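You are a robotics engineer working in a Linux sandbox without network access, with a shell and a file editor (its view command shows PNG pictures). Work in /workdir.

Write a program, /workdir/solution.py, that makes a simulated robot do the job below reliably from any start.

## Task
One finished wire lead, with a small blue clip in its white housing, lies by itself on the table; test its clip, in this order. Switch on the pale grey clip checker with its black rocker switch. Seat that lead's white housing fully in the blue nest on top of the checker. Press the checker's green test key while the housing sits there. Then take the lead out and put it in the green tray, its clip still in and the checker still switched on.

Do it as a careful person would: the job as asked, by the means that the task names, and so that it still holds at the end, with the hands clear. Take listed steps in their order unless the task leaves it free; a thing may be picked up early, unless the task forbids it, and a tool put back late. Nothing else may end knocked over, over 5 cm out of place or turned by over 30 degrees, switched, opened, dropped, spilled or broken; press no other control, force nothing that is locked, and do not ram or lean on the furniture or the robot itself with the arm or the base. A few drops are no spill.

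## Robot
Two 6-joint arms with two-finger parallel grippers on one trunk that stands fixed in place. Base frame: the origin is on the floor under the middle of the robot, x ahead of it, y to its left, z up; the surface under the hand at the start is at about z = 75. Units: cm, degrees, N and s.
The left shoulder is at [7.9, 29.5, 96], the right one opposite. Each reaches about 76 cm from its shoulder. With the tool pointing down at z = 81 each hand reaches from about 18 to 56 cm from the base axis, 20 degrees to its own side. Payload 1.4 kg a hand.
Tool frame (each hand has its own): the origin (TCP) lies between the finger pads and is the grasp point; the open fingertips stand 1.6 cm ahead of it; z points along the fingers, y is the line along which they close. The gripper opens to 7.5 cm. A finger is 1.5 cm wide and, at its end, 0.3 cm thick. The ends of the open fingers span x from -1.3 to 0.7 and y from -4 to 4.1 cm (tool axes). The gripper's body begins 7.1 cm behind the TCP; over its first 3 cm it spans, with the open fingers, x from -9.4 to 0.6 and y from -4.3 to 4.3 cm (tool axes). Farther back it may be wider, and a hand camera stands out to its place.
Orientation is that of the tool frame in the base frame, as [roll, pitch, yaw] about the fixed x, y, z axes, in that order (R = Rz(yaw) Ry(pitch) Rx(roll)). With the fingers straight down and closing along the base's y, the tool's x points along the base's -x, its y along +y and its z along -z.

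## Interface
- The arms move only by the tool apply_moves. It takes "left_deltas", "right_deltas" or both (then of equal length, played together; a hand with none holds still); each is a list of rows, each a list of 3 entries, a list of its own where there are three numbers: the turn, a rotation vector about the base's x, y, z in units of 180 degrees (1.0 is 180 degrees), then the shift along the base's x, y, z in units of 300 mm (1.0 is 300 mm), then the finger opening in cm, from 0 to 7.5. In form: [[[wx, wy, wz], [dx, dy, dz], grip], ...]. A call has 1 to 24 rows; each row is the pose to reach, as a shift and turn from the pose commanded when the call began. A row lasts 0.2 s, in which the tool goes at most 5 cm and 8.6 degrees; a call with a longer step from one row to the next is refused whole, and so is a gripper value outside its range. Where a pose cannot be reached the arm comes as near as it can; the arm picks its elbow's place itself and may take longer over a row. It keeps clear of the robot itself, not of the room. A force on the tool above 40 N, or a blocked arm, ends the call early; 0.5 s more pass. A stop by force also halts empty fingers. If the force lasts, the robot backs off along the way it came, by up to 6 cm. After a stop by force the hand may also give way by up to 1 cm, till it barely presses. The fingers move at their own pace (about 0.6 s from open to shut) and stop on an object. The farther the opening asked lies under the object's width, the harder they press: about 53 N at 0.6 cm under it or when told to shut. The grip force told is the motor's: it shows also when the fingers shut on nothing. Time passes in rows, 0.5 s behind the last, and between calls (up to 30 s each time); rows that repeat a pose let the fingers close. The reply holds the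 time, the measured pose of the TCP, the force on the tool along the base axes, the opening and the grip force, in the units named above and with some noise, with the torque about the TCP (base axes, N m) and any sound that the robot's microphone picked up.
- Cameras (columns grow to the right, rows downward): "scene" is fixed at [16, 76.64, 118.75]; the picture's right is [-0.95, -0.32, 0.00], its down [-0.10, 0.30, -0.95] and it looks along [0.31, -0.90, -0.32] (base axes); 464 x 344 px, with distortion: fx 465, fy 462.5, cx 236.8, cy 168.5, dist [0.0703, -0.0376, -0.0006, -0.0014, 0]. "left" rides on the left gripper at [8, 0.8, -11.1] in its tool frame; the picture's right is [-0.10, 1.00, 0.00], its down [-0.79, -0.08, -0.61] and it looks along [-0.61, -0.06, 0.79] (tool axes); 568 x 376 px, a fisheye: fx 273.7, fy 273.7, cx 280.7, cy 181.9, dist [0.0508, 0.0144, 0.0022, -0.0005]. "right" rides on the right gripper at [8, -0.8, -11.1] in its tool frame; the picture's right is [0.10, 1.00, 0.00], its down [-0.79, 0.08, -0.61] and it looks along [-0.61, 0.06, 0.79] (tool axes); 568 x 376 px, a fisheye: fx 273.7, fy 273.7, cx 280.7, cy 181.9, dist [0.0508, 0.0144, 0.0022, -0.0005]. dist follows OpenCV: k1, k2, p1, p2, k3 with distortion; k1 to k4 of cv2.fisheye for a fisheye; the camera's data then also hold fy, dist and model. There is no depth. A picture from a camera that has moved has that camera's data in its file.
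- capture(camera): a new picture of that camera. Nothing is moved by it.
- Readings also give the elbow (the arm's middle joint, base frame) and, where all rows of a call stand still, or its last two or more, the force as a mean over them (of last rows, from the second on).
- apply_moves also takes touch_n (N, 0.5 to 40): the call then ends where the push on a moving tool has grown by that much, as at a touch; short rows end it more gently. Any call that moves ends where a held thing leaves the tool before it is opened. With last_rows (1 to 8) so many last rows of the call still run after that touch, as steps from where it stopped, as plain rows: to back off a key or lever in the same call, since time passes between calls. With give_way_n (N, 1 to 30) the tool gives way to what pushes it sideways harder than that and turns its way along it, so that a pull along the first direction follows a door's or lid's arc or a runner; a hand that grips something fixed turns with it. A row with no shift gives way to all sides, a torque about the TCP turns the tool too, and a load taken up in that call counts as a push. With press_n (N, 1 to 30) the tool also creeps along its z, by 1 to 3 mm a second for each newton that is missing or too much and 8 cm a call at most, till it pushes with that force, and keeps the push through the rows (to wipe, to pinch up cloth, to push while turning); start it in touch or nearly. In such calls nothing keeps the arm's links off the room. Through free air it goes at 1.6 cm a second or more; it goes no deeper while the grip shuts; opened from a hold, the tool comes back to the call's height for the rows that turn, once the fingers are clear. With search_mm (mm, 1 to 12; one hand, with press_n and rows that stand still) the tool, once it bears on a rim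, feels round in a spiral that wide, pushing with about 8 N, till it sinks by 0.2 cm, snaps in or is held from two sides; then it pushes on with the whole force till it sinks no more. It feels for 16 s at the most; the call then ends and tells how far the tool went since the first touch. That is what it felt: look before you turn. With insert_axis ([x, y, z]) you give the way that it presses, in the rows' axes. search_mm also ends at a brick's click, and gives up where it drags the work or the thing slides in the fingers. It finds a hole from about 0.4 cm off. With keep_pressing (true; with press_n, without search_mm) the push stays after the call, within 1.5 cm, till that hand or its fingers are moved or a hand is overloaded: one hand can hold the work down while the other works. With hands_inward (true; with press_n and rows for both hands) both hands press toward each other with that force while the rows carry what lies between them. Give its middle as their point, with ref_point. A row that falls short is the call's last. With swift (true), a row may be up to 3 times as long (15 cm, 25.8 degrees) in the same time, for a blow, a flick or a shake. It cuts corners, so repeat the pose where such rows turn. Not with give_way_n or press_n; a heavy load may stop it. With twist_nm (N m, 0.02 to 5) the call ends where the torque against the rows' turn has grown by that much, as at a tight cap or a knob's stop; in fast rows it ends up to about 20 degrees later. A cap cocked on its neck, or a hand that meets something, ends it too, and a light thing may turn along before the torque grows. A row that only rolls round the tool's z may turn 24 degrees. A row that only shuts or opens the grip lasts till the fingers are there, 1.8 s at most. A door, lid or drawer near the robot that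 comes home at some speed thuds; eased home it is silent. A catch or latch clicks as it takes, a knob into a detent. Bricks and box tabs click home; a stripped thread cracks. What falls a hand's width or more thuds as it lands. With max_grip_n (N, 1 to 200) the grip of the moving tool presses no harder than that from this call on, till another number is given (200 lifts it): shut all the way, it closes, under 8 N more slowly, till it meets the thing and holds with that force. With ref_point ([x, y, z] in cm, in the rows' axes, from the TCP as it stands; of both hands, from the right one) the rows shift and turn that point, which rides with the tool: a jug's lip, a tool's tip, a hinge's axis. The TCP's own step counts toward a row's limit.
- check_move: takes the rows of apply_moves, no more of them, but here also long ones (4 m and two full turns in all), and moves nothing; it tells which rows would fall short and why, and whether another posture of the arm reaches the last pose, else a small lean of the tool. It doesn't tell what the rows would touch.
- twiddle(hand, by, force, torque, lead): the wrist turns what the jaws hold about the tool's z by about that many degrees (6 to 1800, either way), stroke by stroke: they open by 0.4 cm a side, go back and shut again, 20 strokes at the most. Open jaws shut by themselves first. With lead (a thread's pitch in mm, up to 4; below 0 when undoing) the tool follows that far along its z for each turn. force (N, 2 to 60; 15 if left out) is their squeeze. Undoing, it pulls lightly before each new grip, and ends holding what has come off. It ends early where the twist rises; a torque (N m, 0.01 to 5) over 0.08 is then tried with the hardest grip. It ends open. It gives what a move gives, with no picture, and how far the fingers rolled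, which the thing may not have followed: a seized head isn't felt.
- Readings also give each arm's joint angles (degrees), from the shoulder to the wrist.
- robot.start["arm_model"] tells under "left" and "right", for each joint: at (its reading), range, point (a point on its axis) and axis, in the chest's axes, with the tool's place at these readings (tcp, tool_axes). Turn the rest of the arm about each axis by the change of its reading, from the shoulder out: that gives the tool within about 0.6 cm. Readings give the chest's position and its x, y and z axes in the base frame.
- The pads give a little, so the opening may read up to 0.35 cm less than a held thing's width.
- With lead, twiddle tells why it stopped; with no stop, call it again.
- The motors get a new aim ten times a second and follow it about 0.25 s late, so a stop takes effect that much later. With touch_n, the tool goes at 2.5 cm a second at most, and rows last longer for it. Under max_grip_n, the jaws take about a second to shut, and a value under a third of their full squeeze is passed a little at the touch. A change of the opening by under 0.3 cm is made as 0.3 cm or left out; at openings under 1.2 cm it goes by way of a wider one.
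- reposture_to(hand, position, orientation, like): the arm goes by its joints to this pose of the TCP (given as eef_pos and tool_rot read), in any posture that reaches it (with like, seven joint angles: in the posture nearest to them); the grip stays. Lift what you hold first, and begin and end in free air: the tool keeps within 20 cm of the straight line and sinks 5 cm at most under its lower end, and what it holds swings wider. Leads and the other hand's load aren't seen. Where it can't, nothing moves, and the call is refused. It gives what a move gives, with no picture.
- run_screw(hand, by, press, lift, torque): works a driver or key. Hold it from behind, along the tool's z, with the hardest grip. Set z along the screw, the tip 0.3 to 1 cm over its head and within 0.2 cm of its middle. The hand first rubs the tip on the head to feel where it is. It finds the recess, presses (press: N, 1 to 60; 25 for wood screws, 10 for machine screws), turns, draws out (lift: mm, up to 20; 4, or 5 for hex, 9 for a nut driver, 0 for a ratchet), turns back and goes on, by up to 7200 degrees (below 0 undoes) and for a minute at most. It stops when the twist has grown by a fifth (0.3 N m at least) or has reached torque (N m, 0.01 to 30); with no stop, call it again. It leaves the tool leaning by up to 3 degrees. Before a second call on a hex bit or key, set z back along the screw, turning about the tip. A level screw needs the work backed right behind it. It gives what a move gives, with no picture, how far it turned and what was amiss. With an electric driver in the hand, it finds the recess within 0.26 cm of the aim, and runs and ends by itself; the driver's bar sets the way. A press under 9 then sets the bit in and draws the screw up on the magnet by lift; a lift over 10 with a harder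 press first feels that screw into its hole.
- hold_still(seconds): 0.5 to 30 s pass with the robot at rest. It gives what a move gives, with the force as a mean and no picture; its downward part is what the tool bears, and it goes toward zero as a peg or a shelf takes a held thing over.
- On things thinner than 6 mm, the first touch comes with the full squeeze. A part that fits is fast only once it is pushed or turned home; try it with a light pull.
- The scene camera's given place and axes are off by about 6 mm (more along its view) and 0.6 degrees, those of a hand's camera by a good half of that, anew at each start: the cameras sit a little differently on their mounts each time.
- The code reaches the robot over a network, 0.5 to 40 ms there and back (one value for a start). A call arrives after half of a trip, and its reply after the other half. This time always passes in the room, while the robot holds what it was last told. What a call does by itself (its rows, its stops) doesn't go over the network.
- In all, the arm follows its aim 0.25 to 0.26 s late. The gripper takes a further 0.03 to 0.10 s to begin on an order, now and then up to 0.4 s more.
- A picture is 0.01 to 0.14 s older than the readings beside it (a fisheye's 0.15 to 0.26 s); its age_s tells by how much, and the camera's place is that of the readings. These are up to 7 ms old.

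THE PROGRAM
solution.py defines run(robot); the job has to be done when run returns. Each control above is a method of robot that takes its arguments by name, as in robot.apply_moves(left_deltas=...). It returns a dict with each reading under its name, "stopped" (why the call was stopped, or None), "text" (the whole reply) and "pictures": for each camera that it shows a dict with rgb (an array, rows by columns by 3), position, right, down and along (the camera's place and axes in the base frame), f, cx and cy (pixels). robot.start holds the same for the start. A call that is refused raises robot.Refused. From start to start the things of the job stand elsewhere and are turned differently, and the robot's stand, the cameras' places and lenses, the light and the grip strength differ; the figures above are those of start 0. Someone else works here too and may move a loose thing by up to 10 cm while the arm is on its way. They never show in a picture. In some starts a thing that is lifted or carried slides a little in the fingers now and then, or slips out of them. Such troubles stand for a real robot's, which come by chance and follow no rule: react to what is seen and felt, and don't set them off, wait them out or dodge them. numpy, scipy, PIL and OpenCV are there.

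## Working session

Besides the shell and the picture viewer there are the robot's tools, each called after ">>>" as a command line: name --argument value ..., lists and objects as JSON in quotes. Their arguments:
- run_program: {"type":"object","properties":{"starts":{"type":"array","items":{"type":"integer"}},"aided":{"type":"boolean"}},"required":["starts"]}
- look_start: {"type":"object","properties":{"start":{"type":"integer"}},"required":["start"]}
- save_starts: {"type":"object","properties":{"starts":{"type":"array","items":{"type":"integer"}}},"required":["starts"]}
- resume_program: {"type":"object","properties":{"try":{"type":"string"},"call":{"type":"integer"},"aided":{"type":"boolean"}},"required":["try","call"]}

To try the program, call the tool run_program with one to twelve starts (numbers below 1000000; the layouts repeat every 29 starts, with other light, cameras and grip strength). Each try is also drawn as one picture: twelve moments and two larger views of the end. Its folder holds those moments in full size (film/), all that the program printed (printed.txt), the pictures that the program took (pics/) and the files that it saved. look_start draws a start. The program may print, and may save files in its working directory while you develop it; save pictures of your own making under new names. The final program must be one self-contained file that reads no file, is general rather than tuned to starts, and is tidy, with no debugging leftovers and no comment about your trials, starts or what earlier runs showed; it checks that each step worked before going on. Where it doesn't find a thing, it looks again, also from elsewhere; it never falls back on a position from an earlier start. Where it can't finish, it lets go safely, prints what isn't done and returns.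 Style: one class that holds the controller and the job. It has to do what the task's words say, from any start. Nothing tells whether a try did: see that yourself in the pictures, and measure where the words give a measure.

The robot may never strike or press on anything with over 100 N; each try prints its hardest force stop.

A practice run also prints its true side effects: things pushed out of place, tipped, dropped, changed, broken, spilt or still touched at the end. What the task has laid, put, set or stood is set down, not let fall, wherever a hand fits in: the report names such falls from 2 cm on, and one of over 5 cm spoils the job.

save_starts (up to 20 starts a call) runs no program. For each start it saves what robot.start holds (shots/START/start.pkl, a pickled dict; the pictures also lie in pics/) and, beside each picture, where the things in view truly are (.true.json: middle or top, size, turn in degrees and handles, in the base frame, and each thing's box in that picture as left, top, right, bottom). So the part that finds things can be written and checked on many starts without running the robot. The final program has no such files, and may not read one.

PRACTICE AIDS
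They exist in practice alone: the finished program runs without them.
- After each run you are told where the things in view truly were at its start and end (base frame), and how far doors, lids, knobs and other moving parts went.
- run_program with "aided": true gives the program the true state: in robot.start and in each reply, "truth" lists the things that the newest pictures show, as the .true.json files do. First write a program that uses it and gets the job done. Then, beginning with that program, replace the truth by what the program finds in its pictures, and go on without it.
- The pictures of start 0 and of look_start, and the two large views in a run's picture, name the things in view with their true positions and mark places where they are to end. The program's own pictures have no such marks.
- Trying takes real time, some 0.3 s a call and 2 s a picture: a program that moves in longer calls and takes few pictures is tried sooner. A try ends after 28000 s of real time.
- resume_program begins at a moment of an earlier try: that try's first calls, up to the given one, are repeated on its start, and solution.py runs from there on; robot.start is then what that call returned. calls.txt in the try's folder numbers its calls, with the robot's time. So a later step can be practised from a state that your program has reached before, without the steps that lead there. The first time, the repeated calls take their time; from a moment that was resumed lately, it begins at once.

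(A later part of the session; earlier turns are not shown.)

```bash
cd /workdir && sed -n 901,1302p solution.py
```

```text
            views = [(each, viewpoint(each, point, 36, slant, heading(point - each.base) / 2))
                     for each in (arm, self.other(arm)) for slant in (10, 20, 35, 50)]
            for each, tool in [view for view in views if self.room(*view) > 8][:1]:
                self.go(each, tool)
                found = find(self.look(each))
                if found is not None:
                    return found
        raise RuntimeError(f"the {name} is not to be seen")

    def sight_checker(self, view, rough=True):
        """Looks for the checker where it was last, then all over the picture."""
        fit = None if self.checker is None else fit_checker(view, self.checker, self.lit, rough)
        fit = fit or first(fit_checker(view, spot, self.lit, True) for spot in spot_checker(view))
        if fit:
            self.checker = camera_pose(view) @ fit.pose
        return fit

    def check_checker(self, arm):
        """Sights the checker anew from where the arm is; gives the picture."""
        view, before = self.look(arm), self.checker
        if not self.sight_checker(view, rough=False):
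            self.back_off(arm, 5)
            self.search("checker", self.sight_checker, arm, before)
            raise RuntimeError("the checker was lost from view")
        if np.linalg.norm(self.checker[:3, 3] - before[:3, 3]) > 1.5:
            raise RuntimeError("the checker has moved")
        return view

    def sight_lead(self, view):
        spots = list(spot_housings(view))
        if self.lead is not None:
            spots.sort(key=lambda spot: np.linalg.norm(spot[:3, 3] - self.lead[:3, 3]))
        return fit_lying_housing(view, spots, TABLE, 5, range(-40, 41, 5))

    def sight_held(self, view, guess, reach):
        housing = fit_held_housing(view, guess, reach)
        if housing is None:
            raise RuntimeError("the housing is not to be seen in the fingers")
        return housing

    def check_held(self, view):
        """Sees anew how the housing lies in the camera's own hand."""
        tool = self.tool(view.arm)
        view.arm.held = centred(inverse(tool) @ self.sight_held(view, tool @ view.arm.held, 12))

    def calibrate(self, arm, count=5):
        """Sees the checker from postures that differ widely and finds the errors of the arm's readings."""
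        target = place(self.checker, KEY_TOP / 2)
        tools = [viewpoint(arm, target, distance, slant, heading(target - arm.base) + yaw, roll)
                 for distance, slant, yaw, roll in product((22, 30, 40), (30, 45, 60), (-35, 0, 35), (-60, 0, 60))]
        postures = [joints_for(arm, tool) for tool in tools if lowest(tool) > TABLE + 11
                    and place(inverse(self.checker) @ tool, HULL)[:, 0].max() < 3]
        postures = np.array([q for q in postures if joint_room(arm, q) > 10])
        taken = [postures.mean(0)]
        for _ in range(2 * count):
            q = postures[np.linalg.norm(postures[:, None] - taken, axis=2).min(1).argmax()]
            taken.append(q)
            self.go(arm, tool_pose(arm, q))
            view = self.look(arm)
            fit = self.sight_checker(view)
            if fit:
                self.sightings.append((view, fit))
                if abs(self.solve_calibration()).max() > 8:
                    raise RuntimeError("the sightings of the checker disagree")
            if sum(view.arm is arm for view, _ in self.sightings) >= count:
                return
        raise RuntimeError("the checker is not seen well enough")

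    def solve_calibration(self):
        """Fits the arms' errors and the checker's place to the sightings; gives the misses in standard deviations."""
        spread, scatter = np.tile([2, 2, 2, 2, 2, 4, 0.5, 0.5, 0.5], 2), np.repeat((0.01, 0.06), 3)

        def misses(values):
            for arm, own in zip(self.arms, values[:18].reshape(2, 9)):
                arm.offsets, arm.shift = own[:6], own[6:]
            self.checker = pose((*values[18:20], TABLE + NEST_HEIGHT), turn(2, values[20]))
            return np.concatenate([values[:18] / spread] + [
                difference(self.checker, camera_pose(view) @ fit.pose) / np.sqrt(np.diag(fit.covariance) + scatter)
                for view, fit in self.sightings])

        start = np.r_[np.zeros(18), self.checker[:2, 3], heading(self.checker[:3, 0])]
        return misses(least_squares(misses, start, loss="soft_l1", f_scale=2).x)

    # ------------------------------------------------------------ planning

    def can_seat(self, arm, held):
        tools = [self.checker @ housing @ inverse(held) for housing in (SEATED, entering(arm.side, 0.4 * X, LEANING))]
        return self.room(arm, *tools) > 3 and place(tools[0], HULL[2:])[:, 2].min() > TABLE + 2.8

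    def nest_arms(self):
        """The arms that can work at the nest, the one nearer to the tray first."""
        arms = [arm for arm in self.arms if self.can_seat(arm, inverse(rear_grip()))]
        if not arms:
            raise RuntimeError("the nest is out of reach")
        return sorted(arms, key=lambda arm: np.linalg.norm(self.tray[:3, 3] - arm.base))

    def laying(self, arm, held, tray, yaws=(0, 180)):
        """The cheapest way to lay the lead in a tray: its cost and, in that frame, a high, a low and a last pose."""
        for (cost, tool), yaw in product(sorted(layings(held), key=lambda option: option[0]), yaws):
            way = pose(rotation=turn(2, yaw)) @ [shifted(tool, step) for step in ((-1, 0, 5), (-1, 0, 1.2), 0.15 * X)]
            if self.room(arm, *tray @ way) > 8:
                return SimpleNamespace(cost=cost, way=way)
        return SimpleNamespace(cost=np.inf, way=None)

    def picking(self, likely):
        """The arm and the grip to pick the lead up with; once it is tested, those that lay it best in the tray."""
        lead, other = level(self.lead), self.other(likely)
        plain = [nose_grip(tilt) for tilt in (10, 20, 30, 40)]
        reverse = [reversed_nose_grip(tilt) for tilt in (15, 30, 40)]
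        options = [(arm, grip) for arm, grips in ((likely, plain), (other, plain + reverse), (likely, reverse))
                   for grip in grips if self.room(arm, lead @ grip, shifted(lead @ grip, 8 * Z)) > 8]
        if not options:
            raise RuntimeError("the lead lies out of reach")
        if not self.tested:
            return options[0]
        return min(options, key=lambda option: self.laying(option[0], inverse(option[1]), self.tray).cost)

    def meeting_place(self, giver, taker, grip):
        """A pose of the housing in free air at which both arms have room."""
        def room(housing):
            tools = {giver.name: housing @ inverse(giver.held), taker.name: housing @ grip}
            if min(place(housing, WIRE_END)[2], *map(lowest, tools.values())) < TABLE + 9:
                return -1
            return min(min(self.room(arm, tools[arm.name], tools[arm.name] @ pose(-9 * Z)),
                           2 * arm.side * place(tools[arm.name], -WRIST_TO_TCP)[1]) for arm in self.arms)

        choices = product((16, 26), range(0, 360, 30), (70, 50, 30, 0), (42, 36), range(0, 360, 20))
        places = (pose((x, 0, TABLE + height), turn(2, yaw) @ turn(1, pitch) @ turn(0, roll))
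                  for height, yaw, pitch, x, roll in choices)
        best = max(places, key=lambda housing: min(room(housing), 14))
        if room(best) < 3:
            raise RuntimeError("the hands cannot meet")
        return best

    # ------------------------------------------------------------ steps

    def survey(self):
        left, right = self.arms
        self.sightings = []
        for arm in self.arms:
            arm.offsets, arm.shift = np.zeros(6), np.zeros(3)
        self.search("checker", self.sight_checker, left)
        self.calibrate(left)
        self.tray = self.search("green tray", find_tray, left)
        self.calibrate(right)
        self.surveyed = True

    def press(self, arm, spot, force):
        """Presses a spot of the checker with the shut fingertips and reads the lamps."""
        options = [(each, grip_at(spot, facing(tilt, -each.side * yaw)))
                   for each in (arm, self.other(arm)) for tilt in (48, 55, 62) for yaw in (0, 15)]
        arm, grip = max(options, key=lambda option: min(self.room(option[0], self.checker @ option[1]), 12))

        def above(height, back=0):
            return self.checker @ shifted(grip, (-back, 0, height))

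        self.go(arm, above(6, 4))
        self.check_checker(arm)
        self.set_grip(arm, 0.0)
        self.slide(arm, above(2.2))
        self.check_checker(arm)
        self.settle(arm, above(0.7), 0.15)
        self.push(arm, FINGERTIP, (above(-0.1), 0 * Z, 3), (above(-0.3), -force * Z, 3), (above(-0.3), -force * Z, 2))
        self.push(arm, FINGERTIP, (above(-0.1), 0 * Z, 2), (above(1.5), 0 * Z, 2))
        self.slide(arm, above(6, 4))
        self.lit = lit_lamps(self.check_checker(arm), self.checker)

    def switch_on(self):
        self.press(self.arms[1], ROCKER_AT + (0, -0.65, 0.67), 4)
        if "power" not in self.lit:
            raise RuntimeError("the power lamp stays dark")

    def pick_up(self):
        """Takes the lead by its nose; before the test, with the hand that is to pass it to the one at the nest."""
        likely = self.nest_arms()[0] if self.tested else self.other(self.nest_arms()[0])
        self.lead = self.search("lead", self.sight_lead, likely, self.lead)
        if self.free_place is None:
            self.free_place = level(self.lead @ pose((NOSE + WIRE_END) / 2), TABLE - TRAY_FLOOR)
        arm, grip = self.picking(likely)

        def above(height):
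            return shifted(level(self.lead) @ grip, height * Z)

        def sight(table):
            lead = fit_lying_housing(self.look(arm), [self.lead], table, 24, range(-20, 21, 5))
            if lead is None:
                raise RuntimeError("the lead is no longer where it was")
            self.lead = lead

        self.go(arm, above(6))
        self.set_grip(arm, AJAR)
        sight(TABLE)
        self.slide(arm, above(2))
        sight(TABLE)
        for _ in range(3):
            self.settle(arm, above(0.6), 0.15)
            self.push(arm, FINGERTIP, (above(-0.3), -0.5 * Z, 4), (above(-0.3), -1.5 * Z, 2))
            sight(place(self.tool(arm), FINGERTIP)[2])
            miss = place(inverse(level(self.lead)) @ self.tool(arm), FINGERTIP) - place(grip, FINGERTIP)
            if abs(miss[0]) < 0.2 and abs(miss[1]) < 0.4:
                break
        self.grasp(arm, self.lead)
        self.slide(arm, above(8))

    def hand_over(self, giver):
        taker, grip = self.other(giver), second_grip(giver.held)
        self.go(giver, self.meeting_place(giver, taker, grip) @ inverse(giver.held))
        housing = expected = self.tool(giver) @ giver.held
        self.set_grip(taker, AJAR)
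        self.travel(taker, housing @ grip @ pose(-9 * Z))
        for back in (4, 1.5):
            self.slide(taker, housing @ grip @ pose(-back * Z))
            housing = self.sight_held(self.look(taker), pose(housing[:3, 3], expected[:3, :3]), 24)
        self.settle(taker, housing @ grip, 0.12)
        self.grasp(taker, housing)
        self.release(giver)
        self.back_off(giver, 8)

    def seat(self, arm):
        """Leans the housing on a corner of its nose, feels that into a corner of the mouth, then rights it."""
        signs = np.array([1, arm.side, 1])

        def tool(corner, lean):
            return self.checker @ entering(arm.side, np.array(corner), lean) @ inverse(arm.held)

        def push(*stages):
            self.push(arm, place(arm.held, NOSE), *[(tool(corner, lean), self.checker[:3, :3] @ (signs * force), rows)
                                                    for corner, lean, force, rows in stages])
            return signs * place(inverse(self.checker) @ self.tool(arm) @ arm.held, signs * HOUSING) - (*MOUTH, 0)

        self.go(arm, tool((-2, -0.25, 6), LEANING))
        self.check_held(self.check_checker(arm))
        self.slide(arm, tool((-0.6, -0.25, 1.8), LEANING))
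        self.check_held(self.check_checker(arm))
        self.settle(arm, tool((-0.6, -0.25, 0.5), LEANING), 0.13)
        x, y, z = push(((-0.6, -0.25, -0.2), LEANING, (0, 0, 0), 3), ((-0.6, -0.25, -0.2), LEANING, (0, 0, -1), 1),
                       ((0.4, -0.25, -0.3), LEANING, (0.5, 0, -1.5), 7))
        x, y, z = push(((x, y, z), LEANING, (0.3, 0, -1.5), 1), ((x, 0.25, z - 0.2), LEANING, (0.3, 2.5, -1.5), 5),
                       ((x, 0.15, z - 0.5), UPRIGHT, (0.5, 1.5, -2), 6))
        lean = UPRIGHT
        for rocked in ROCKING:  # frees a housing that is cocked in the mouth
            if 0.4 - NEST_DEPTH < z < -0.4:
                lean = rocked
                x, y, z = push(((x, np.clip(y, -0.1, 0.1), z - 0.4), lean, (0, 0, -2), 6))
        if z < 0.4 - NEST_DEPTH:
            home = (x - 0.05, np.clip(y, -0.1, 0), -NEST_DEPTH)
            x, y, z = push(*[(home, lean, (0, 0, -force), rows) for force, rows in ((3, 3), (6, 3), (6, 1), (0.5, 2))])
        if z > 0.4 - NEST_DEPTH:
            push(((x, y, z), UPRIGHT, (0, 0, 0), 5))
            self.lift_out(arm)
            raise RuntimeError("the housing did not enter the nest")
        self.release(arm)
        self.seated = True
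        self.back_off(arm, 7)

    def lift_out(self, arm):
        """Draws the housing out of the nest. Where it sticks, a fresh grip frees it, so the checker isn't dragged."""
        for retries in (2, 1, 0):
            start = self.tool(arm)
            self.slide(arm, shifted(start, 2.5 * Z), 0.5)
            self.seated = self.tool(arm)[2, 3] < start[2, 3] + 1.5
            if not self.seated:
                return
            self.slide(arm, start)
            self.release(arm)
            if retries:
                self.grasp(arm, self.lead)
        raise RuntimeError("the housing sticks in the nest")

    def test(self):
        for _ in range(2):
            self.press(self.nest_arms()[0], KEY_TOP, 6)
            if "pass" in self.lit:
                self.tested = True
                return
        self.take_out()
        raise RuntimeError("the pass lamp stays dark")

    def take_out(self):
        """Lifts the lead out of the nest. A far tray calls for a grip on the nose, so the farther arm does it then."""
        arms, grip = self.nest_arms(), SEATED @ rear_grip() @ pose((-0.1, 0, -0.05))
        arm = arms[0] if self.laying(arms[0], inverse(rear_grip()), self.tray).cost <= EASY_LAYING else arms[-1]

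        def above(height, back=0):
            return self.checker @ shifted(grip, (-back, 0, height))

        self.go(arm, above(5, 5))
        self.set_grip(arm, AJAR)
        self.seated = nest_is_filled(self.check_checker(arm), self.checker)
        if not self.seated:
            raise RuntimeError("the housing is no longer in the nest")
        self.slide(arm, above(2.5, 1.5))
        self.check_checker(arm)
        self.slide(arm, above(0.7))
        self.settle(arm, above(0), 0.15)
        self.grasp(arm, self.checker @ SEATED)
        self.lift_out(arm)
        self.slide(arm, above(5, 5))
        view = self.check_checker(arm)
        self.lit = lit_lamps(view, self.checker)
        self.check_held(view)

    def lay_down(self, arm, low, laid):
        """Slides the nose to its place, feels for the ground and lets go just over it."""
        self.settle(arm, low, 0.3)
        self.push(arm, place(arm.held, NOSE), (shifted(low, -0.2 * Z), 0 * Z, 1), (shifted(laid, 0.8 * Z), 0 * Z, 4),
                  (shifted(laid, -0.1 * Z), -Z / 2, 6))
        self.slide(arm, shifted(self.tool(arm), 0.3 * Z))
        self.release(arm, SLACK)
        self.slide(arm, shifted(low, 4 * Z))

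    def set_aside(self, arm):
        """Lays the lead back on the table where it was first found, its nose as it was or to one side."""
        way = self.laying(arm, arm.held, self.free_place, (0, 90, -90)).way
        if way is None:
            return self.hand_over(arm)
        self.go(arm, self.free_place @ way[0])
        self.lay_down(arm, *self.free_place @ way[1:])

    def put_in_tray(self, arm):
        self.tray = self.search("green tray", find_tray, arm, self.tray)
        own = self.laying(arm, arm.held, self.tray)
        if own.cost > EASY_LAYING and can_pass(arm.held):
            if self.laying(self.other(arm), inverse(second_grip(arm.held)), self.tray).cost < own.cost:
                return self.hand_over(arm)
        if own.way is None:
            raise RuntimeError("the green tray is out of reach")
        self.go(arm, self.tray @ own.way[0])
        view = self.look(arm)
        tray = fit_tray(view, self.tray)
        if tray is None or not shows_all_sides(view, tray):
            raise RuntimeError("the green tray is no longer where it was")
        self.lay_down(arm, *tray @ own.way[1:])
        self.tray = self.search("lead in the green tray", find_filled_tray, arm, tray)
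        self.in_tray = True

    def advance(self):
        """Takes the step that the state of the job calls for."""
        arm = first(arm for arm in self.arms if arm.held is not None)
        if arm is None:
            if not self.surveyed:
                self.survey()
            elif "power" not in self.lit:
                self.switch_on()
            elif not self.seated:
                self.pick_up()
            elif not self.tested:
                self.test()
            else:
                self.take_out()
        elif arm.opening < EDGEWISE or not self.surveyed:  # after a slip the fingers may have caught the wire
            self.set_aside(arm)
        elif self.tested:
            self.put_in_tray(arm)
        elif on_nose(arm.held) and can_pass(arm.held) and self.can_seat(self.other(arm), inverse(rear_grip())):
            self.hand_over(arm)
        elif not on_nose(arm.held) and self.can_seat(arm, arm.held):
            self.seat(arm)
        else:  # setting the lead down turns it round, or over, for a better grip
            self.set_aside(arm)

    def withdraw(self, arm):
        if not arm.parked:
            if lowest(self.tool(arm)) < TABLE + 8:
                self.slide(arm, shifted(self.tool(arm), 3 * Z))
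            self.back_off(arm, 5)

    def attempt(self, step, *arguments):
        """Whether a step went through."""
        try:
            step(*arguments)
        except (RuntimeError, ValueError, self.robot.Refused) as trouble:
            print("Trouble:", trouble)
            return False
        return True

    def undone(self):
        steps = {"switch the checker on": "power" in self.lit, "seat the housing": self.seated or self.tested,
                 "get a pass from the test key": self.tested, "put the lead in the green tray": self.in_tray}
        return [step for step, done in steps.items() if not done]

    def run(self):
        troubles = 0
        for _ in range(MOST_STEPS):
            if not self.attempt(self.advance):
                troubles += 1
                self.surveyed &= troubles % 3 > 0
                for step, arm in product((self.withdraw, self.park, self.reset_aim), self.arms):
                    self.attempt(step, arm)
            if not self.undone() or troubles == MOST_TROUBLES:
                break
        for arm in self.arms * 2:
            if arm.held is not None:
                self.attempt(self.set_aside, arm)
        for arm in self.arms:
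            self.attempt(self.park, arm)
        if self.undone():
            print("Not done:", "; ".join(self.undone()))


def run(robot):
    ClipTest(robot).run()
```

>>> run_program --starts '[278074,502552,124955,631860,573900,7573,643361,126627,590239,676522,582851,914862]'

```text
start 278074: the program ran to its end; ended at 261 s after 125 calls; force stops 0; side effects: none; picture: runs/031_start278074/film.png
truly, at the start (base frame, cm): checker power switch middle [58.8, 5.3, 79.1], turned to -12.0 degrees (shut -12.0, open 12.0); finished wire lead middle [39.2, -3.0, 75.4], turned -90.0 degrees; checker nest top [62.7, 4.7, 79.4], turned -90.0 degrees; checker test key middle [58.8, 1.5, 79.4], slid to -0.0 (shut 0.0, open 0.3); pass tray middle [58.6, 16.9, 76.3], turned -24.0 degrees; rework tray middle [50.3, -2.7, 76.3], turned -90.0 degrees; parts scale tare button middle [48.9, -26.4, 76.9], slid to -0.0 (shut 0.0, open 0.2); flexible wire lead middle [57.5, 36.0, 78.3], turned 122.0 degrees; clip checker middle [61.5, 1.5, 77.8], turned -90.0 degrees; flexible wire lead middle [60.1, 36.0, 77.5], turned 135.0 degrees; banded lead hank middle [61.1, 39.2, 76.9], turned -90.0 degrees; parts scale middle [57.5, -20.9, 75.9], turned -90.0 degrees
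truly, at the end (base frame, cm): checker power switch middle [58.8, 5.3, 79.1], turned to 12.0 degrees (shut -12.0, open 12.0); finished wire lead middle [53.2, 21.1, 75.9], turned -132.0 degrees; checker nest top [62.7, 4.7, 79.4], turned -90.0 degrees; checker test key middle [58.8, 1.5, 79.4], slid to -0.0 (shut 0.0, open 0.3); pass tray middle [58.2, 17.1, 76.3], turned -24.0 degrees; parts scale tare button middle [48.9, -26.4, 76.9], slid to -0.0 (shut 0.0, open 0.2); flexible wire lead middle [57.5, 36.0, 78.3], turned 122.0 degrees; banded lead hank middle [61.1, 39.2, 76.9], turned -90.0 degrees; flexible wire lead middle [60.1, 36.0, 77.5], turned 135.0 degrees; flexible wire lead middle [54.1, 48.7, 75.4], turned 80.0 degrees; parts scale middle [57.5, -20.9, 75.9], turned -90.0 degrees; retainer clip middle [57.4, 53.2, 75.2], turned 170.0 degrees; retainer clip middle [58.8, 52.4, 76.0], turned 62.0 degrees; retainer clip middle [58.3, 53.7, 76.2], turned -78.0 degrees; retainer clip middle [58.9, 52.2, 75.4], turned -26.0 degrees; retainer clip middle [59.3, 52.8, 76.4], turned -26.0 degrees
truly, parts that move: checker power switch turns from -12 (shut) to 12 (open) degrees: -12 at the start, -12 to 12 on the way, 12 at the end; checker test key slides from 0 (shut) to 3 (open) mm: -0 at the start, -0 to 3 on the way, -0 at the end; parts scale tare button slides from 0 (shut) to 2 (open) mm: -0 at the start, -0 to -0 on the way, -0 at the end

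start 502552: the program ran to its end; ended at 241 s after 130 calls; force stops 0; side effects: none; picture: runs/031_start502552/film.png
truly, at the start (base frame, cm): checker power switch middle [63.8, 0.3, 79.1], turned to -12.0 degrees (shut -12.0, open 12.0); finished wire lead middle [44.2, -8.0, 75.4], turned -90.0 degrees; checker nest top [67.7, -0.3, 79.4], turned -90.0 degrees; checker test key middle [63.8, -3.5, 79.4], slid to -0.0 (shut 0.0, open 0.3); pass tray middle [50.2, 14.5, 76.3], turned -89.0 degrees; rework tray middle [55.3, -7.7, 76.3], turned -90.0 degrees; parts scale tare button middle [53.9, -31.4, 76.9], slid to -0.0 (shut 0.0, open 0.2); parts scale middle [62.5, -25.9, 75.9], turned -90.0 degrees; clip checker middle [66.5, -3.5, 77.8], turned -90.0 degrees
truly, at the end (base frame, cm): checker power switch middle [63.8, 0.3, 79.1], turned to 12.0 degrees (shut -12.0, open 12.0); finished wire lead middle [51.4, 21.0, 75.8], turned 162.0 degrees; checker nest top [67.7, -0.3, 79.4], turned -90.0 degrees; checker test key middle [63.8, -3.5, 79.4], slid to -0.0 (shut 0.0, open 0.3); pass tray middle [50.2, 14.5, 76.3], turned -89.0 degrees; parts scale tare button middle [53.9, -31.4, 76.9], slid to -0.0 (shut 0.0, open 0.2); flexible wire lead middle [62.5, 30.9, 78.3], turned 122.0 degrees; flexible wire lead middle [59.1, 43.6, 75.4], turned 80.0 degrees; banded lead hank middle [66.1, 34.2, 76.9], turned -90.0 degrees; parts scale middle [62.5, -25.9, 75.9], turned -90.0 degrees; flexible wire lead middle [65.1, 31.0, 77.5], turned 135.0 degrees; rework tray middle [55.3, -7.7, 76.3], turned -90.0 degrees; retainer clip middle [62.4, 48.2, 75.2], turned 170.0 degrees; retainer clip middle [63.3, 48.7, 76.2], turned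 -78.0 degrees; retainer clip middle [63.8, 47.3, 76.0], turned 62.0 degrees; retainer clip middle [62.5, 50.4, 76.2], turned 101.0 degrees
truly, parts that move: checker power switch turns from -12 (shut) to 12 (open) degrees: -12 at the start, -12 to 12 on the way, 12 at the end; checker test key slides from 0 (shut) to 3 (open) mm: -0 at the start, -0 to 3 on the way, -0 at the end; parts scale tare button slides from 0 (shut) to 2 (open) mm: -0 at the start, -0 to -0 on the way, -0 at the end

start 124955: the program ran to its end; ended at 249 s after 129 calls; force stops 0; side effects: none; picture: runs/031_start124955/film.png
truly, at the start (base frame, cm): checker power switch middle [53.8, 0.3, 79.1], turned to -12.0 degrees (shut -12.0, open 12.0); finished wire lead middle [34.2, -8.0, 75.4], turned -90.0 degrees; checker nest top [57.7, -0.3, 79.4], turned -90.0 degrees; checker test key middle [53.8, -3.5, 79.4], slid to -0.0 (shut 0.0, open 0.3); pass tray middle [40.9, 13.4, 76.3], turned 151.0 degrees; rework tray middle [45.3, -7.7, 76.3], turned -90.0 degrees; parts scale tare button middle [43.9, -31.4, 76.9], slid to -0.0 (shut 0.0, open 0.2); parts scale middle [52.5, -25.9, 75.9], turned -90.0 degrees; clip checker middle [56.5, -3.5, 77.8], turned -90.0 degrees; flexible wire lead middle [62.8, -1.2, 75.4], turned -178.0 degrees; flexible wire lead middle [52.5, 31.0, 78.3], turned 122.0 degrees; flexible wire lead middle [64.1, -1.8, 75.4], turned 179.0 degrees; flexible wire lead middle [65.4, -2.4, 75.4], turned 177.0 degrees; flexible wire lead middle [55.1, 31.0, 77.5], turned 135.0 degrees; flexible wire lead middle [66.7, -3.0, 75.4], turned 175.0 degrees
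truly, at the end (base frame, cm): checker power switch middle [53.8, 0.3, 79.1], turned to 12.0 degrees (shut -12.0, open 12.0); finished wire lead middle [35.7, 18.2, 75.8], turned -139.0 degrees; checker nest top [57.7, -0.3, 79.4], turned -90.0 degrees; checker test key middle [53.8, -3.5, 79.4], slid to -0.0 (shut 0.0, open 0.3); pass tray middle [40.7, 13.5, 76.3], turned 152.0 degrees; parts scale tare button middle [43.9, -31.4, 76.9], slid to -0.0 (shut 0.0, open 0.2); flexible wire lead middle [52.5, 31.0, 78.3], turned 122.0 degrees; banded lead hank middle [56.1, 34.2, 76.9], turned -90.0 degrees; flexible wire lead middle [49.1, 43.7, 75.4], turned 80.0 degrees; flexible wire lead middle [55.1, 31.0, 77.5], turned 135.0 degrees; parts scale middle [52.5, -25.9, 75.9], turned -90.0 degrees; retainer clip middle [52.4, 48.2, 75.2], turned 170.0 degrees; retainer clip middle [53.8, 47.4, 76.0], turned 62.0 degrees; retainer clip middle [53.3, 48.7, 76.2], turned -78.0 degrees; retainer clip middle [54.3, 47.8, 76.4], turned -26.0 degrees; retainer clip middle [52.5, 50.4, 76.2], turned 101.0 degrees
truly, parts that move: checker power switch turns from -12 (shut) to 12 (open) degrees: -12 at the start, -12 to 12 on the way, 12 at the end; checker test key slides from 0 (shut) to 3 (open) mm: -0 at the start, -0 to 3 on the way, -0 at the end; parts scale tare button slides from 0 (shut) to 2 (open) mm: -0 at the start, -0 to -0 on the way, -0 at the end

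start 631860: the program ran to its end; ended at 255 s after 127 calls; force stops 0; side effects: none; picture: runs/031_start631860/film.png
truly, at the start (base frame, cm): checker power switch middle [58.8, 5.3, 79.1], turned to -12.0 degrees (shut -12.0, open 12.0); finished wire lead middle [39.2, -3.0, 75.4], turned -90.0 degrees; checker nest top [62.7, 4.7, 79.4], turned -90.0 degrees; checker test key middle [58.8, 1.5, 79.4], slid to -0.0 (shut 0.0, open 0.3); pass tray middle [49.8, 17.6, 76.3], turned -168.0 degrees; rework tray middle [50.3, -2.7, 76.3], turned -90.0 degrees; parts scale tare button middle [48.9, -26.4, 76.9], slid to -0.0 (shut 0.0, open 0.2); parts scale middle [57.5, -20.9, 75.9], turned -90.0 degrees; flexible wire lead middle [57.5, 36.0, 78.3], turned 122.0 degrees; clip checker middle [61.5, 1.5, 77.8], turned -90.0 degrees; flexible wire lead middle [60.1, 36.0, 77.5], turned 135.0 degrees
truly, at the end (base frame, cm): checker power switch middle [58.8, 5.3, 79.1], turned to 12.0 degrees (shut -12.0, open 12.0); finished wire lead middle [43.6, 14.9, 75.8], turned -72.0 degrees; checker nest top [62.7, 4.7, 79.4], turned -90.0 degrees; checker test key middle [58.8, 1.5, 79.4], slid to -0.0 (shut 0.0, open 0.3); pass tray middle [49.7, 17.6, 76.3], turned -168.0 degrees; parts scale tare button middle [48.9, -26.4, 76.9], slid to -0.0 (shut 0.0, open 0.2); flexible wire lead middle [57.5, 36.0, 78.3], turned 122.0 degrees; banded lead hank middle [61.1, 39.2, 76.9], turned -90.0 degrees; parts scale middle [57.5, -20.9, 75.9], turned -90.0 degrees; flexible wire lead middle [54.1, 48.6, 75.4], turned 80.0 degrees; flexible wire lead middle [60.1, 36.0, 77.5], turned 135.0 degrees; rework tray middle [50.3, -2.7, 76.3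], turned -90.0 degrees; retainer clip middle [57.4, 53.2, 75.2], turned 170.0 degrees; retainer clip middle [58.8, 52.4, 76.0], turned 62.0 degrees; retainer clip middle [58.3, 53.7, 76.2], turned -78.0 degrees; retainer clip middle [59.3, 52.8, 76.4], turned -26.0 degrees
truly, parts that move: checker power switch turns from -12 (shut) to 12 (open) degrees: -12 at the start, -12 to 12 on the way, 12 at the end; checker test key slides from 0 (shut) to 3 (open) mm: -0 at the start, -0 to 3 on the way, -0 at the end; parts scale tare button slides from 0 (shut) to 2 (open) mm: -0 at the start, -0 to -0 on the way, -0 at the end

start 573900: the program ran to its end; ended at 252 s after 126 calls; force stops 0; side effects: none; picture: runs/031_start573900/film.png
truly, at the start (base frame, cm): checker power switch middle [53.8, 0.3, 79.1], turned to -12.0 degrees (shut -12.0, open 12.0); finished wire lead middle [34.2, -8.0, 75.4], turned -90.0 degrees; checker nest top [57.7, -0.3, 79.4], turned -90.0 degrees; checker test key middle [53.8, -3.5, 79.4], slid to -0.0 (shut 0.0, open 0.3); pass tray middle [56.0, 15.0, 76.3], turned -100.0 degrees; rework tray middle [45.3, -7.7, 76.3], turned -90.0 degrees; flexible wire lead middle [52.5, 31.0, 78.3], turned 122.0 degrees; flexible wire lead middle [55.1, 31.0, 77.5], turned 135.0 degrees; parts scale tare button middle [43.9, -31.4, 76.9], slid to -0.0 (shut 0.0, open 0.2); banded lead hank middle [56.1, 34.2, 76.9], turned -90.0 degrees; clip checker middle [56.5, -3.5, 77.8], turned -90.0 degrees; parts scale middle [52.5, -25.9, 75.9], turned -90.0 degrees; flexible wire lead middle [49.1, 43.7, 75.4], turned 80.0 degrees; flexible wire lead middle [62.8, -1.2, 75.4], turned -178.0 degrees; flexible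 wire lead middle [64.1, -1.8, 75.4], turned 179.0 degrees
truly, at the end (base frame, cm): checker power switch middle [53.8, 0.3, 79.1], turned to 12.0 degrees (shut -12.0, open 12.0); finished wire lead middle [58.2, 21.4, 75.8], turned 153.0 degrees; checker nest top [57.7, -0.3, 79.4], turned -90.0 degrees; checker test key middle [53.8, -3.5, 79.4], slid to -0.0 (shut 0.0, open 0.3); pass tray middle [56.0, 15.0, 76.3], turned -100.0 degrees; parts scale tare button middle [43.9, -31.4, 76.9], slid to -0.0 (shut 0.0, open 0.2); flexible wire lead middle [52.5, 31.0, 78.3], turned 122.0 degrees; banded lead hank middle [56.1, 34.2, 76.9], turned -90.0 degrees; flexible wire lead middle [49.1, 43.7, 75.4], turned 80.0 degrees; flexible wire lead middle [55.1, 31.0, 77.5], turned 135.0 degrees; parts scale middle [52.5, -25.9, 75.9], turned -90.0 degrees; retainer clip middle [52.4, 48.2, 75.2], turned 170.0 degrees; retainer clip middle [53.8, 47.4, 76.0], turned 62.0 degrees; retainer clip middle [53.3, 48.7, 76.2], turned -78.0 degrees; retainer clip middle [54.3, 47.8, 76.4], turned -26.0 degrees; retainer clip middle [52.5, 50.4, 76.2], turned 101.0 degrees
truly, parts that move: checker power switch turns from -12 (shut) to 12 (open) degrees: -12 at the start, -12 to 12 on the way, 12 at the end; checker test key slides from 0 (shut) to 3 (open) mm: -0 at the start, -0 to 3 on the way, -0 at the end; parts scale tare button slides from 0 (shut) to 2 (open) mm: -0 at the start, -0 to -0 on the way, -0 at the end

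start 7573: the program ran to its end; ended at 246 s after 125 calls; force stops 0; side effects: none; picture: runs/031_start7573/film.png
truly, at the start (base frame, cm): checker power switch middle [58.8, 0.3, 79.1], turned to -12.0 degrees (shut -12.0, open 12.0); finished wire lead middle [39.2, -8.0, 75.4], turned -90.0 degrees; checker nest top [62.7, -0.3, 79.4], turned -90.0 degrees; checker test key middle [58.8, -3.5, 79.4], slid to -0.0 (shut 0.0, open 0.3); pass tray middle [40.7, 18.4, 76.3], turned -15.0 degrees; rework tray middle [50.3, -7.7, 76.3], turned -90.0 degrees; parts scale tare button middle [48.9, -31.4, 76.9], slid to -0.0 (shut 0.0, open 0.2); parts scale middle [57.5, -25.9, 75.9], turned -90.0 degrees; clip checker middle [61.5, -3.5, 77.8], turned -90.0 degrees; flexible wire lead middle [57.5, 31.0, 78.3], turned 122.0 degrees; flexible wire lead middle [60.1, 31.0, 77.5], turned 135.0 degrees; banded lead hank middle [61.1, 34.2, 76.9], turned -90.0 degrees; flexible wire lead middle [67.8, -1.2, 75.4], turned -178.0 degrees
truly, at the end (base frame, cm): checker power switch middle [58.8, 0.3, 79.1], turned to 12.0 degrees (shut -12.0, open 12.0); finished wire lead middle [34.6, 21.9, 75.9], turned -124.0 degrees; checker nest top [62.7, -0.3, 79.4], turned -90.0 degrees; checker test key middle [58.8, -3.5, 79.4], slid to -0.0 (shut 0.0, open 0.3); pass tray middle [40.4, 18.5, 76.3], turned -15.0 degrees; parts scale tare button middle [48.9, -31.4, 76.9], slid to -0.0 (shut 0.0, open 0.2); flexible wire lead middle [57.5, 31.0, 78.3], turned 122.0 degrees; banded lead hank middle [61.1, 34.2, 76.9], turned -90.0 degrees; flexible wire lead middle [54.1, 43.7, 75.4], turned 80.0 degrees; parts scale middle [57.5, -25.9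, 75.9], turned -90.0 degrees; flexible wire lead middle [60.1, 31.0, 77.5], turned 135.0 degrees; rework tray middle [50.3, -7.7, 76.3], turned -90.0 degrees; retainer clip middle [57.5, 50.4, 76.2], turned 101.0 degrees
truly, parts that move: checker power switch turns from -12 (shut) to 12 (open) degrees: -12 at the start, -12 to 12 on the way, 12 at the end; checker test key slides from 0 (shut) to 3 (open) mm: -0 at the start, -0 to 3 on the way, -0 at the end; parts scale tare button slides from 0 (shut) to 2 (open) mm: -0 at the start, -0 to -0 on the way, -0 at the end

start 643361: the program ran to its end; ended at 249 s after 126 calls; force stops 0; side effects: none; picture: runs/031_start643361/film.png
truly, at the start (base frame, cm): checker power switch middle [53.8, 5.3, 79.1], turned to -12.0 degrees (shut -12.0, open 12.0); finished wire lead middle [34.2, -3.0, 75.4], turned -90.0 degrees; checker nest top [57.7, 4.7, 79.4], turned -90.0 degrees; checker test key middle [53.8, 1.5, 79.4], slid to -0.0 (shut 0.0, open 0.3); pass tray middle [48.1, 19.9, 76.3], turned 40.0 degrees; rework tray middle [45.3, -2.7, 76.3], turned -90.0 degrees; parts scale tare button middle [43.9, -26.4, 76.9], slid to -0.0 (shut 0.0, open 0.2); clip checker middle [56.5, 1.5, 77.8], turned -90.0 degrees; flexible wire lead middle [52.5, 36.0, 78.3], turned 122.0 degrees; parts scale middle [52.5, -20.9, 75.9], turned -90.0 degrees; flexible wire lead middle [55.1, 36.0, 77.5], turned 135.0 degrees; banded lead hank middle [56.1, 39.2, 76.9], turned -90.0 degrees; flexible wire lead middle [62.8, 3.8, 75.4], turned -178.0 degrees; flexible wire lead middle [64.1, 3.2, 75.4], turned 179.0 degrees; flexible wire lead middle [65.4, 2.6, 75.4], turned 177.0 degrees
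truly, at the end (base frame, cm): checker power switch middle [53.8, 5.3, 79.1], turned to 12.0 degrees (shut -12.0, open 12.0); finished wire lead middle [43.8, 14.8, 75.8], turned -42.0 degrees; checker nest top [57.7, 4.7, 79.4], turned -90.0 degrees; checker test key middle [53.8, 1.5, 79.4], slid to -0.0 (shut 0.0, open 0.3); pass tray middle [48.1, 19.9, 76.3], turned 40.0 degrees; parts scale tare button middle [43.9, -26.4, 76.9], slid to -0.0 (shut 0.0, open 0.2); flexible wire lead middle [52.5, 36.0, 78.3], turned 122.0 degrees; banded lead hank middle [56.1, 39.2, 76.9], turned -90.0 degrees; flexible wire lead middle [55.1, 36.0, 77.5], turned 135.0 degrees; parts scale middle [52.5, -20.9, 75.9], turned -90.0 degrees; flexible wire lead middle [49.1, 48.7, 75.4], turned 80.0 degrees; retainer clip middle [53.8, 52.4, 76.0], turned 62.0 degrees; retainer clip middle [52.4, 53.2, 75.2], turned 170.0 degrees; retainer clip middle [53.3, 53.7, 76.2], turned -78.0 degrees; retainer clip middle [54.3, 52.8, 76.4], turned -26.0 degrees; retainer clip middle [53.3, 53.7, 75.4], turned -18.0 degrees
truly, parts that move: checker power switch turns from -12 (shut) to 12 (open) degrees: -12 at the start, -12 to 12 on the way, 12 at the end; checker test key slides from 0 (shut) to 3 (open) mm: -0 at the start, -0 to 3 on the way, -0 at the end; parts scale tare button slides from 0 (shut) to 2 (open) mm: -0 at the start, -0 to -0 on the way, -0 at the end

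start 126627: the program ran to its end; ended at 241 s after 121 calls; force stops 0; side effects: none; picture: runs/031_start126627/film.png
truly, at the start (base frame, cm): checker power switch middle [58.8, -4.7, 79.1], turned to -12.0 degrees (shut -12.0, open 12.0); finished wire lead middle [39.2, -13.0, 75.4], turned -90.0 degrees; checker nest top [62.7, -5.3, 79.4], turned -90.0 degrees; checker test key middle [58.8, -8.5, 79.4], slid to -0.0 (shut 0.0, open 0.3); pass tray middle [45.8, 6.0, 76.3], turned 165.0 degrees; rework tray middle [50.3, -12.7, 76.3], turned -90.0 degrees; parts scale tare button middle [48.9, -36.4, 76.9], slid to -0.0 (shut 0.0, open 0.2); parts scale middle [57.5, -30.9, 75.9], turned -90.0 degrees; flexible wire lead middle [57.5, 26.0, 78.3], turned 122.0 degrees; clip checker middle [61.5, -8.5, 77.8], turned -90.0 degrees; flexible wire lead middle [60.1, 26.0, 77.5], turned 135.0 degrees; banded lead hank middle [61.1, 29.2, 76.9], turned -90.0 degrees; flexible wire lead middle [54.1, 38.6, 75.4], turned 80.0 degrees; flexible wire lead middle [67.8, -6.2, 75.4], turned -178.0 degrees; flexible wire lead middle [69.1, -6.8, 75.4], turned 179.0 degrees
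truly, at the end (base frame, cm): checker power switch middle [58.8, -4.7, 79.1], turned to 12.0 degrees (shut -12.0, open 12.0); finished wire lead middle [39.7, 9.5, 75.8], turned -122.0 degrees; checker nest top [62.7, -5.3, 79.4], turned -90.0 degrees; checker test key middle [58.8, -8.5, 79.4], slid to -0.0 (shut 0.0, open 0.3); pass tray middle [45.5, 6.1, 76.3], turned 166.0 degrees; parts scale tare button middle [48.9, -36.4, 76.9], slid to -0.0 (shut 0.0, open 0.2); flexible wire lead middle [54.1, 38.6, 75.4], turned 80.0 degrees; flexible wire lead middle [57.5, 26.0, 78.3], turned 122.0 degrees; banded lead hank middle [61.1, 29.2, 76.9], turned -90.0 degrees; parts scale middle [57.5, -30.9, 75.9], turned -90.0 degrees; rework tray middle [50.3, -12.7, 76.3], turned -90.0 degrees; flexible wire lead middle [60.1, 26.0, 77.5], turned 135.0 degrees; retainer clip middle [57.4, 43.2, 75.2], turned 170.0 degrees; retainer clip middle [57.5, 45.4, 76.2], turned 101.0 degrees; retainer clip middle [58.3, 43.7, 76.2], turned -78.0 degrees; retainer clip middle [58.8, 42.4, 76.0], turned 62.0 degrees
truly, parts that move: checker power switch turns from -12 (shut) to 12 (open) degrees: -12 at the start, -12 to 12 on the way, 12 at the end; checker test key slides from 0 (shut) to 3 (open) mm: -0 at the start, -0 to 3 on the way, -0 at the end; parts scale tare button slides from 0 (shut) to 2 (open) mm: -0 at the start, -0 to -0 on the way, -0 at the end

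start 590239: the program ran to its end; ended at 254 s after 131 calls; force stops 0; side effects: none; picture: runs/031_start590239/film.png
truly, at the start (base frame, cm): checker power switch middle [58.8, 0.3, 79.1], turned to -12.0 degrees (shut -12.0, open 12.0); finished wire lead middle [39.2, -8.0, 75.4], turned -90.0 degrees; checker nest top [62.7, -0.3, 79.4], turned -90.0 degrees; checker test key middle [58.8, -3.5, 79.4], slid to -0.0 (shut 0.0, open 0.3); pass tray middle [47.1, 14.4, 76.3], turned 27.0 degrees; rework tray middle [50.3, -7.7, 76.3], turned -90.0 degrees; flexible wire lead middle [57.5, 31.0, 78.3], turned 122.0 degrees; parts scale tare button middle [48.9, -31.4, 76.9], slid to -0.0 (shut 0.0, open 0.2); flexible wire lead middle [60.1, 31.0, 77.5], turned 135.0 degrees; banded lead hank middle [61.1, 34.2, 76.9], turned -90.0 degrees; clip checker middle [61.5, -3.5, 77.8], turned -90.0 degrees; parts scale middle [57.5, -25.9, 75.9], turned -90.0 degrees; flexible wire lead middle [54.1, 43.6, 75.4], turned 80.0 degrees
truly, at the end (base frame, cm): checker power switch middle [58.8, 0.3, 79.1], turned to 12.0 degrees (shut -12.0, open 12.0); finished wire lead middle [41.6, 10.4, 75.8], turned -55.0 degrees; checker nest top [62.7, -0.3, 79.4], turned -90.0 degrees; checker test key middle [58.8, -3.5, 79.4], slid to -0.0 (shut 0.0, open 0.3); pass tray middle [47.0, 14.4, 76.3], turned 27.0 degrees; parts scale tare button middle [48.9, -31.4, 76.9], slid to -0.0 (shut 0.0, open 0.2); flexible wire lead middle [57.5, 31.0, 78.3], turned 122.0 degrees; parts scale middle [57.5, -25.9, 75.9], turned -90.0 degrees; banded lead hank middle [61.1, 34.2, 76.9], turned -90.0 degrees; flexible wire lead middle [54.1, 43.6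, 75.4], turned 80.0 degrees; flexible wire lead middle [60.1, 31.0, 77.5], turned 135.0 degrees; rework tray middle [50.3, -7.7, 76.3], turned -90.0 degrees; retainer clip middle [57.4, 48.2, 75.2], turned 170.0 degrees; retainer clip middle [58.8, 47.4, 76.0], turned 62.0 degrees; retainer clip middle [58.3, 48.7, 76.2], turned -78.0 degrees; retainer clip middle [57.5, 50.4, 76.2], turned 101.0 degrees
truly, parts that move: checker power switch turns from -12 (shut) to 12 (open) degrees: -12 at the start, -12 to 12 on the way, 12 at the end; checker test key slides from 0 (shut) to 3 (open) mm: -0 at the start, -0 to 3 on the way, -0 at the end; parts scale tare button slides from 0 (shut) to 2 (open) mm: -0 at the start, -0 to -0 on the way, -0 at the end

start 676522: the program ran to its end; ended at 245 s after 130 calls; force stops 0; side effects: none; picture: runs/031_start676522/film.png
truly, at the start (base frame, cm): checker power switch middle [63.8, 0.3, 79.1], turned to -12.0 degrees (shut -12.0, open 12.0); finished wire lead middle [44.2, -8.0, 75.4], turned -90.0 degrees; checker nest top [67.7, -0.3, 79.4], turned -90.0 degrees; checker test key middle [63.8, -3.5, 79.4], slid to -0.0 (shut 0.0, open 0.3); pass tray middle [48.0, 17.0, 76.3], turned 32.0 degrees; rework tray middle [55.3, -7.7, 76.3], turned -90.0 degrees; parts scale tare button middle [53.9, -31.4, 76.9], slid to -0.0 (shut 0.0, open 0.2); parts scale middle [62.5, -25.9, 75.9], turned -90.0 degrees; flexible wire lead middle [62.5, 30.9, 78.3], turned 122.0 degrees; clip checker middle [66.5, -3.5, 77.8], turned -90.0 degrees; banded lead hank middle [66.1, 34.2, 76.9], turned -90.0 degrees; flexible wire lead middle [65.1, 31.0, 77.5], turned 135.0 degrees
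truly, at the end (base frame, cm): checker power switch middle [63.8, 0.3, 79.1], turned to 12.0 degrees (shut -12.0, open 12.0); finished wire lead middle [43.1, 12.3, 75.8], turned -49.0 degrees; checker nest top [67.7, -0.3, 79.4], turned -90.0 degrees; checker test key middle [63.8, -3.5, 79.4], slid to -0.0 (shut 0.0, open 0.3); pass tray middle [48.0, 17.0, 76.3], turned 32.0 degrees; parts scale tare button middle [53.9, -31.4, 76.9], slid to -0.0 (shut 0.0, open 0.2); flexible wire lead middle [62.5, 30.9, 78.3], turned 122.0 degrees; flexible wire lead middle [59.1, 43.6, 75.4], turned 80.0 degrees; banded lead hank middle [66.1, 34.2, 76.9], turned -90.0 degrees; parts scale middle [62.5, -25.9, 75.9], turned -90.0 degrees; flexible wire lead middle [65.1, 31.0, 77.5], turned 135.0 degrees; rework tray middle [55.3, -7.7, 76.3], turned -90.0 degrees; retainer clip middle [63.3, 48.7, 76.2], turned -78.0 degrees; retainer clip middle [62.5, 50.4, 76.2], turned 101.0 degrees
truly, parts that move: checker power switch turns from -12 (shut) to 12 (open) degrees: -12 at the start, -12 to 12 on the way, 12 at the end; checker test key slides from 0 (shut) to 3 (open) mm: -0 at the start, -0 to 3 on the way, -0 at the end; parts scale tare button slides from 0 (shut) to 2 (open) mm: -0 at the start, -0 to -0 on the way, -0 at the end

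start 582851: the program ran to its end; ended at 253 s after 128 calls; force stops 0; side effects: none; picture: runs/031_start582851/film.png
truly, at the start (base frame, cm): checker power switch middle [58.8, 0.3, 79.1], turned to -12.0 degrees (shut -12.0, open 12.0); finished wire lead middle [39.2, -8.0, 75.4], turned -90.0 degrees; checker nest top [62.7, -0.3, 79.4], turned -90.0 degrees; checker test key middle [58.8, -3.5, 79.4], slid to -0.0 (shut 0.0, open 0.3); pass tray middle [52.6, 9.2, 76.3], turned 176.0 degrees; rework tray middle [50.3, -7.7, 76.3], turned -90.0 degrees; parts scale tare button middle [48.9, -31.4, 76.9], slid to -0.0 (shut 0.0, open 0.2); parts scale middle [57.5, -25.9, 75.9], turned -90.0 degrees; clip checker middle [61.5, -3.5, 77.8], turned -90.0 degrees; flexible wire lead middle [57.5, 31.0, 78.3], turned 122.0 degrees; flexible wire lead middle [60.1, 31.0, 77.5], turned 135.0 degrees; banded lead hank middle [61.1, 34.2, 76.9], turned -90.0 degrees; flexible wire lead middle [54.1, 43.6, 75.4], turned 80.0 degrees; flexible wire lead middle [67.8, -1.2, 75.4], turned -178.0 degrees
truly, at the end (base frame, cm): checker power switch middle [58.8, 0.3, 79.1], turned to 12.0 degrees (shut -12.0, open 12.0); finished wire lead middle [46.1, 11.3, 75.9], turned -110.0 degrees; checker nest top [62.7, -0.3, 79.4], turned -90.0 degrees; checker test key middle [58.8, -3.5, 79.4], slid to -0.0 (shut 0.0, open 0.3); pass tray middle [52.3, 9.2, 76.3], turned 177.0 degrees; parts scale tare button middle [48.9, -31.4, 76.9], slid to -0.0 (shut 0.0, open 0.2); flexible wire lead middle [57.5, 31.0, 78.3], turned 122.0 degrees; banded lead hank middle [61.1, 34.2, 76.9], turned -90.0 degrees; flexible wire lead middle [54.1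, 43.6, 75.4], turned 80.0 degrees; parts scale middle [57.5, -25.9, 75.9], turned -90.0 degrees; flexible wire lead middle [60.1, 31.0, 77.5], turned 135.0 degrees; rework tray middle [50.3, -7.7, 76.3], turned -90.0 degrees; retainer clip middle [57.4, 48.2, 75.2], turned 170.0 degrees; retainer clip middle [58.8, 47.4, 76.0], turned 62.0 degrees; retainer clip middle [58.3, 48.7, 76.2], turned -78.0 degrees; retainer clip middle [57.5, 50.4, 76.2], turned 101.0 degrees
truly, parts that move: checker power switch turns from -12 (shut) to 12 (open) degrees: -12 at the start, -12 to 12 on the way, 12 at the end; checker test key slides from 0 (shut) to 3 (open) mm: -0 at the start, -0 to 3 on the way, -0 at the end; parts scale tare button slides from 0 (shut) to 2 (open) mm: -0 at the start, -0 to -0 on the way, -0 at the end

start 914862: the program ran to its end; ended at 238 s after 123 calls; force stops 0; side effects: none; picture: runs/031_start914862/film.png
truly, at the start (base frame, cm): checker power switch middle [58.8, 0.3, 79.1], turned to -12.0 degrees (shut -12.0, open 12.0); finished wire lead middle [39.2, -8.0, 75.4], turned -90.0 degrees; checker nest top [62.7, -0.3, 79.4], turned -90.0 degrees; checker test key middle [58.8, -3.5, 79.4], slid to -0.0 (shut 0.0, open 0.3); pass tray middle [53.7, 9.0, 76.3], turned -2.0 degrees; rework tray middle [50.3, -7.7, 76.3], turned -90.0 degrees; parts scale tare button middle [48.9, -31.4, 76.9], slid to -0.0 (shut 0.0, open 0.2); parts scale middle [57.5, -25.9, 75.9], turned -90.0 degrees; clip checker middle [61.5, -3.5, 77.8], turned -90.0 degrees; flexible wire lead middle [57.5, 31.0, 78.3], turned 122.0 degrees; flexible wire lead middle [60.1, 31.0, 77.5], turned 135.0 degrees; banded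 lead hank middle [61.1, 34.2, 76.9], turned -90.0 degrees
truly, at the end (base frame, cm): checker power switch middle [58.8, 0.3, 79.1], turned to 12.0 degrees (shut -12.0, open 12.0); finished wire lead middle [46.9, 11.1, 75.8], turned -111.0 degrees; checker nest top [62.7, -0.3, 79.4], turned -90.0 degrees; checker test key middle [58.8, -3.5, 79.4], slid to -0.0 (shut 0.0, open 0.3); pass tray middle [53.2, 9.1, 76.3], turned -1.0 degrees; parts scale tare button middle [48.9, -31.4, 76.9], slid to -0.0 (shut 0.0, open 0.2); flexible wire lead middle [57.5, 31.0, 78.3], turned 122.0 degrees; banded lead hank middle [61.1, 34.2, 76.9], turned -90.0 degrees; flexible wire lead middle [54.1, 43.6, 75.4], turned 80.0 degrees; parts scale middle [57.5, -25.9, 75.9], turned -90.0 degrees; flexible wire lead middle [60.1, 31.0, 77.5], turned 135.0 degrees; rework tray middle [50.3, -7.7, 76.3], turned -90.0 degrees; retainer clip middle [57.4, 48.2, 75.2], turned 170.0 degrees; retainer clip middle [58.8, 47.4, 76.0], turned 62.0 degrees; retainer clip middle [58.3, 48.7, 76.2], turned -78.0 degrees; retainer clip middle [57.5, 50.4, 76.2], turned 101.0 degrees
truly, parts that move: checker power switch turns from -12 (shut) to 12 (open) degrees: -12 at the start, -12 to 12 on the way, 12 at the end; checker test key slides from 0 (shut) to 3 (open) mm: -0 at the start, -0 to 3 on the way, -0 at the end; parts scale tare button slides from 0 (shut) to 2 (open) mm: -0 at the start, -0 to -0 on the way, -0 at the end
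```

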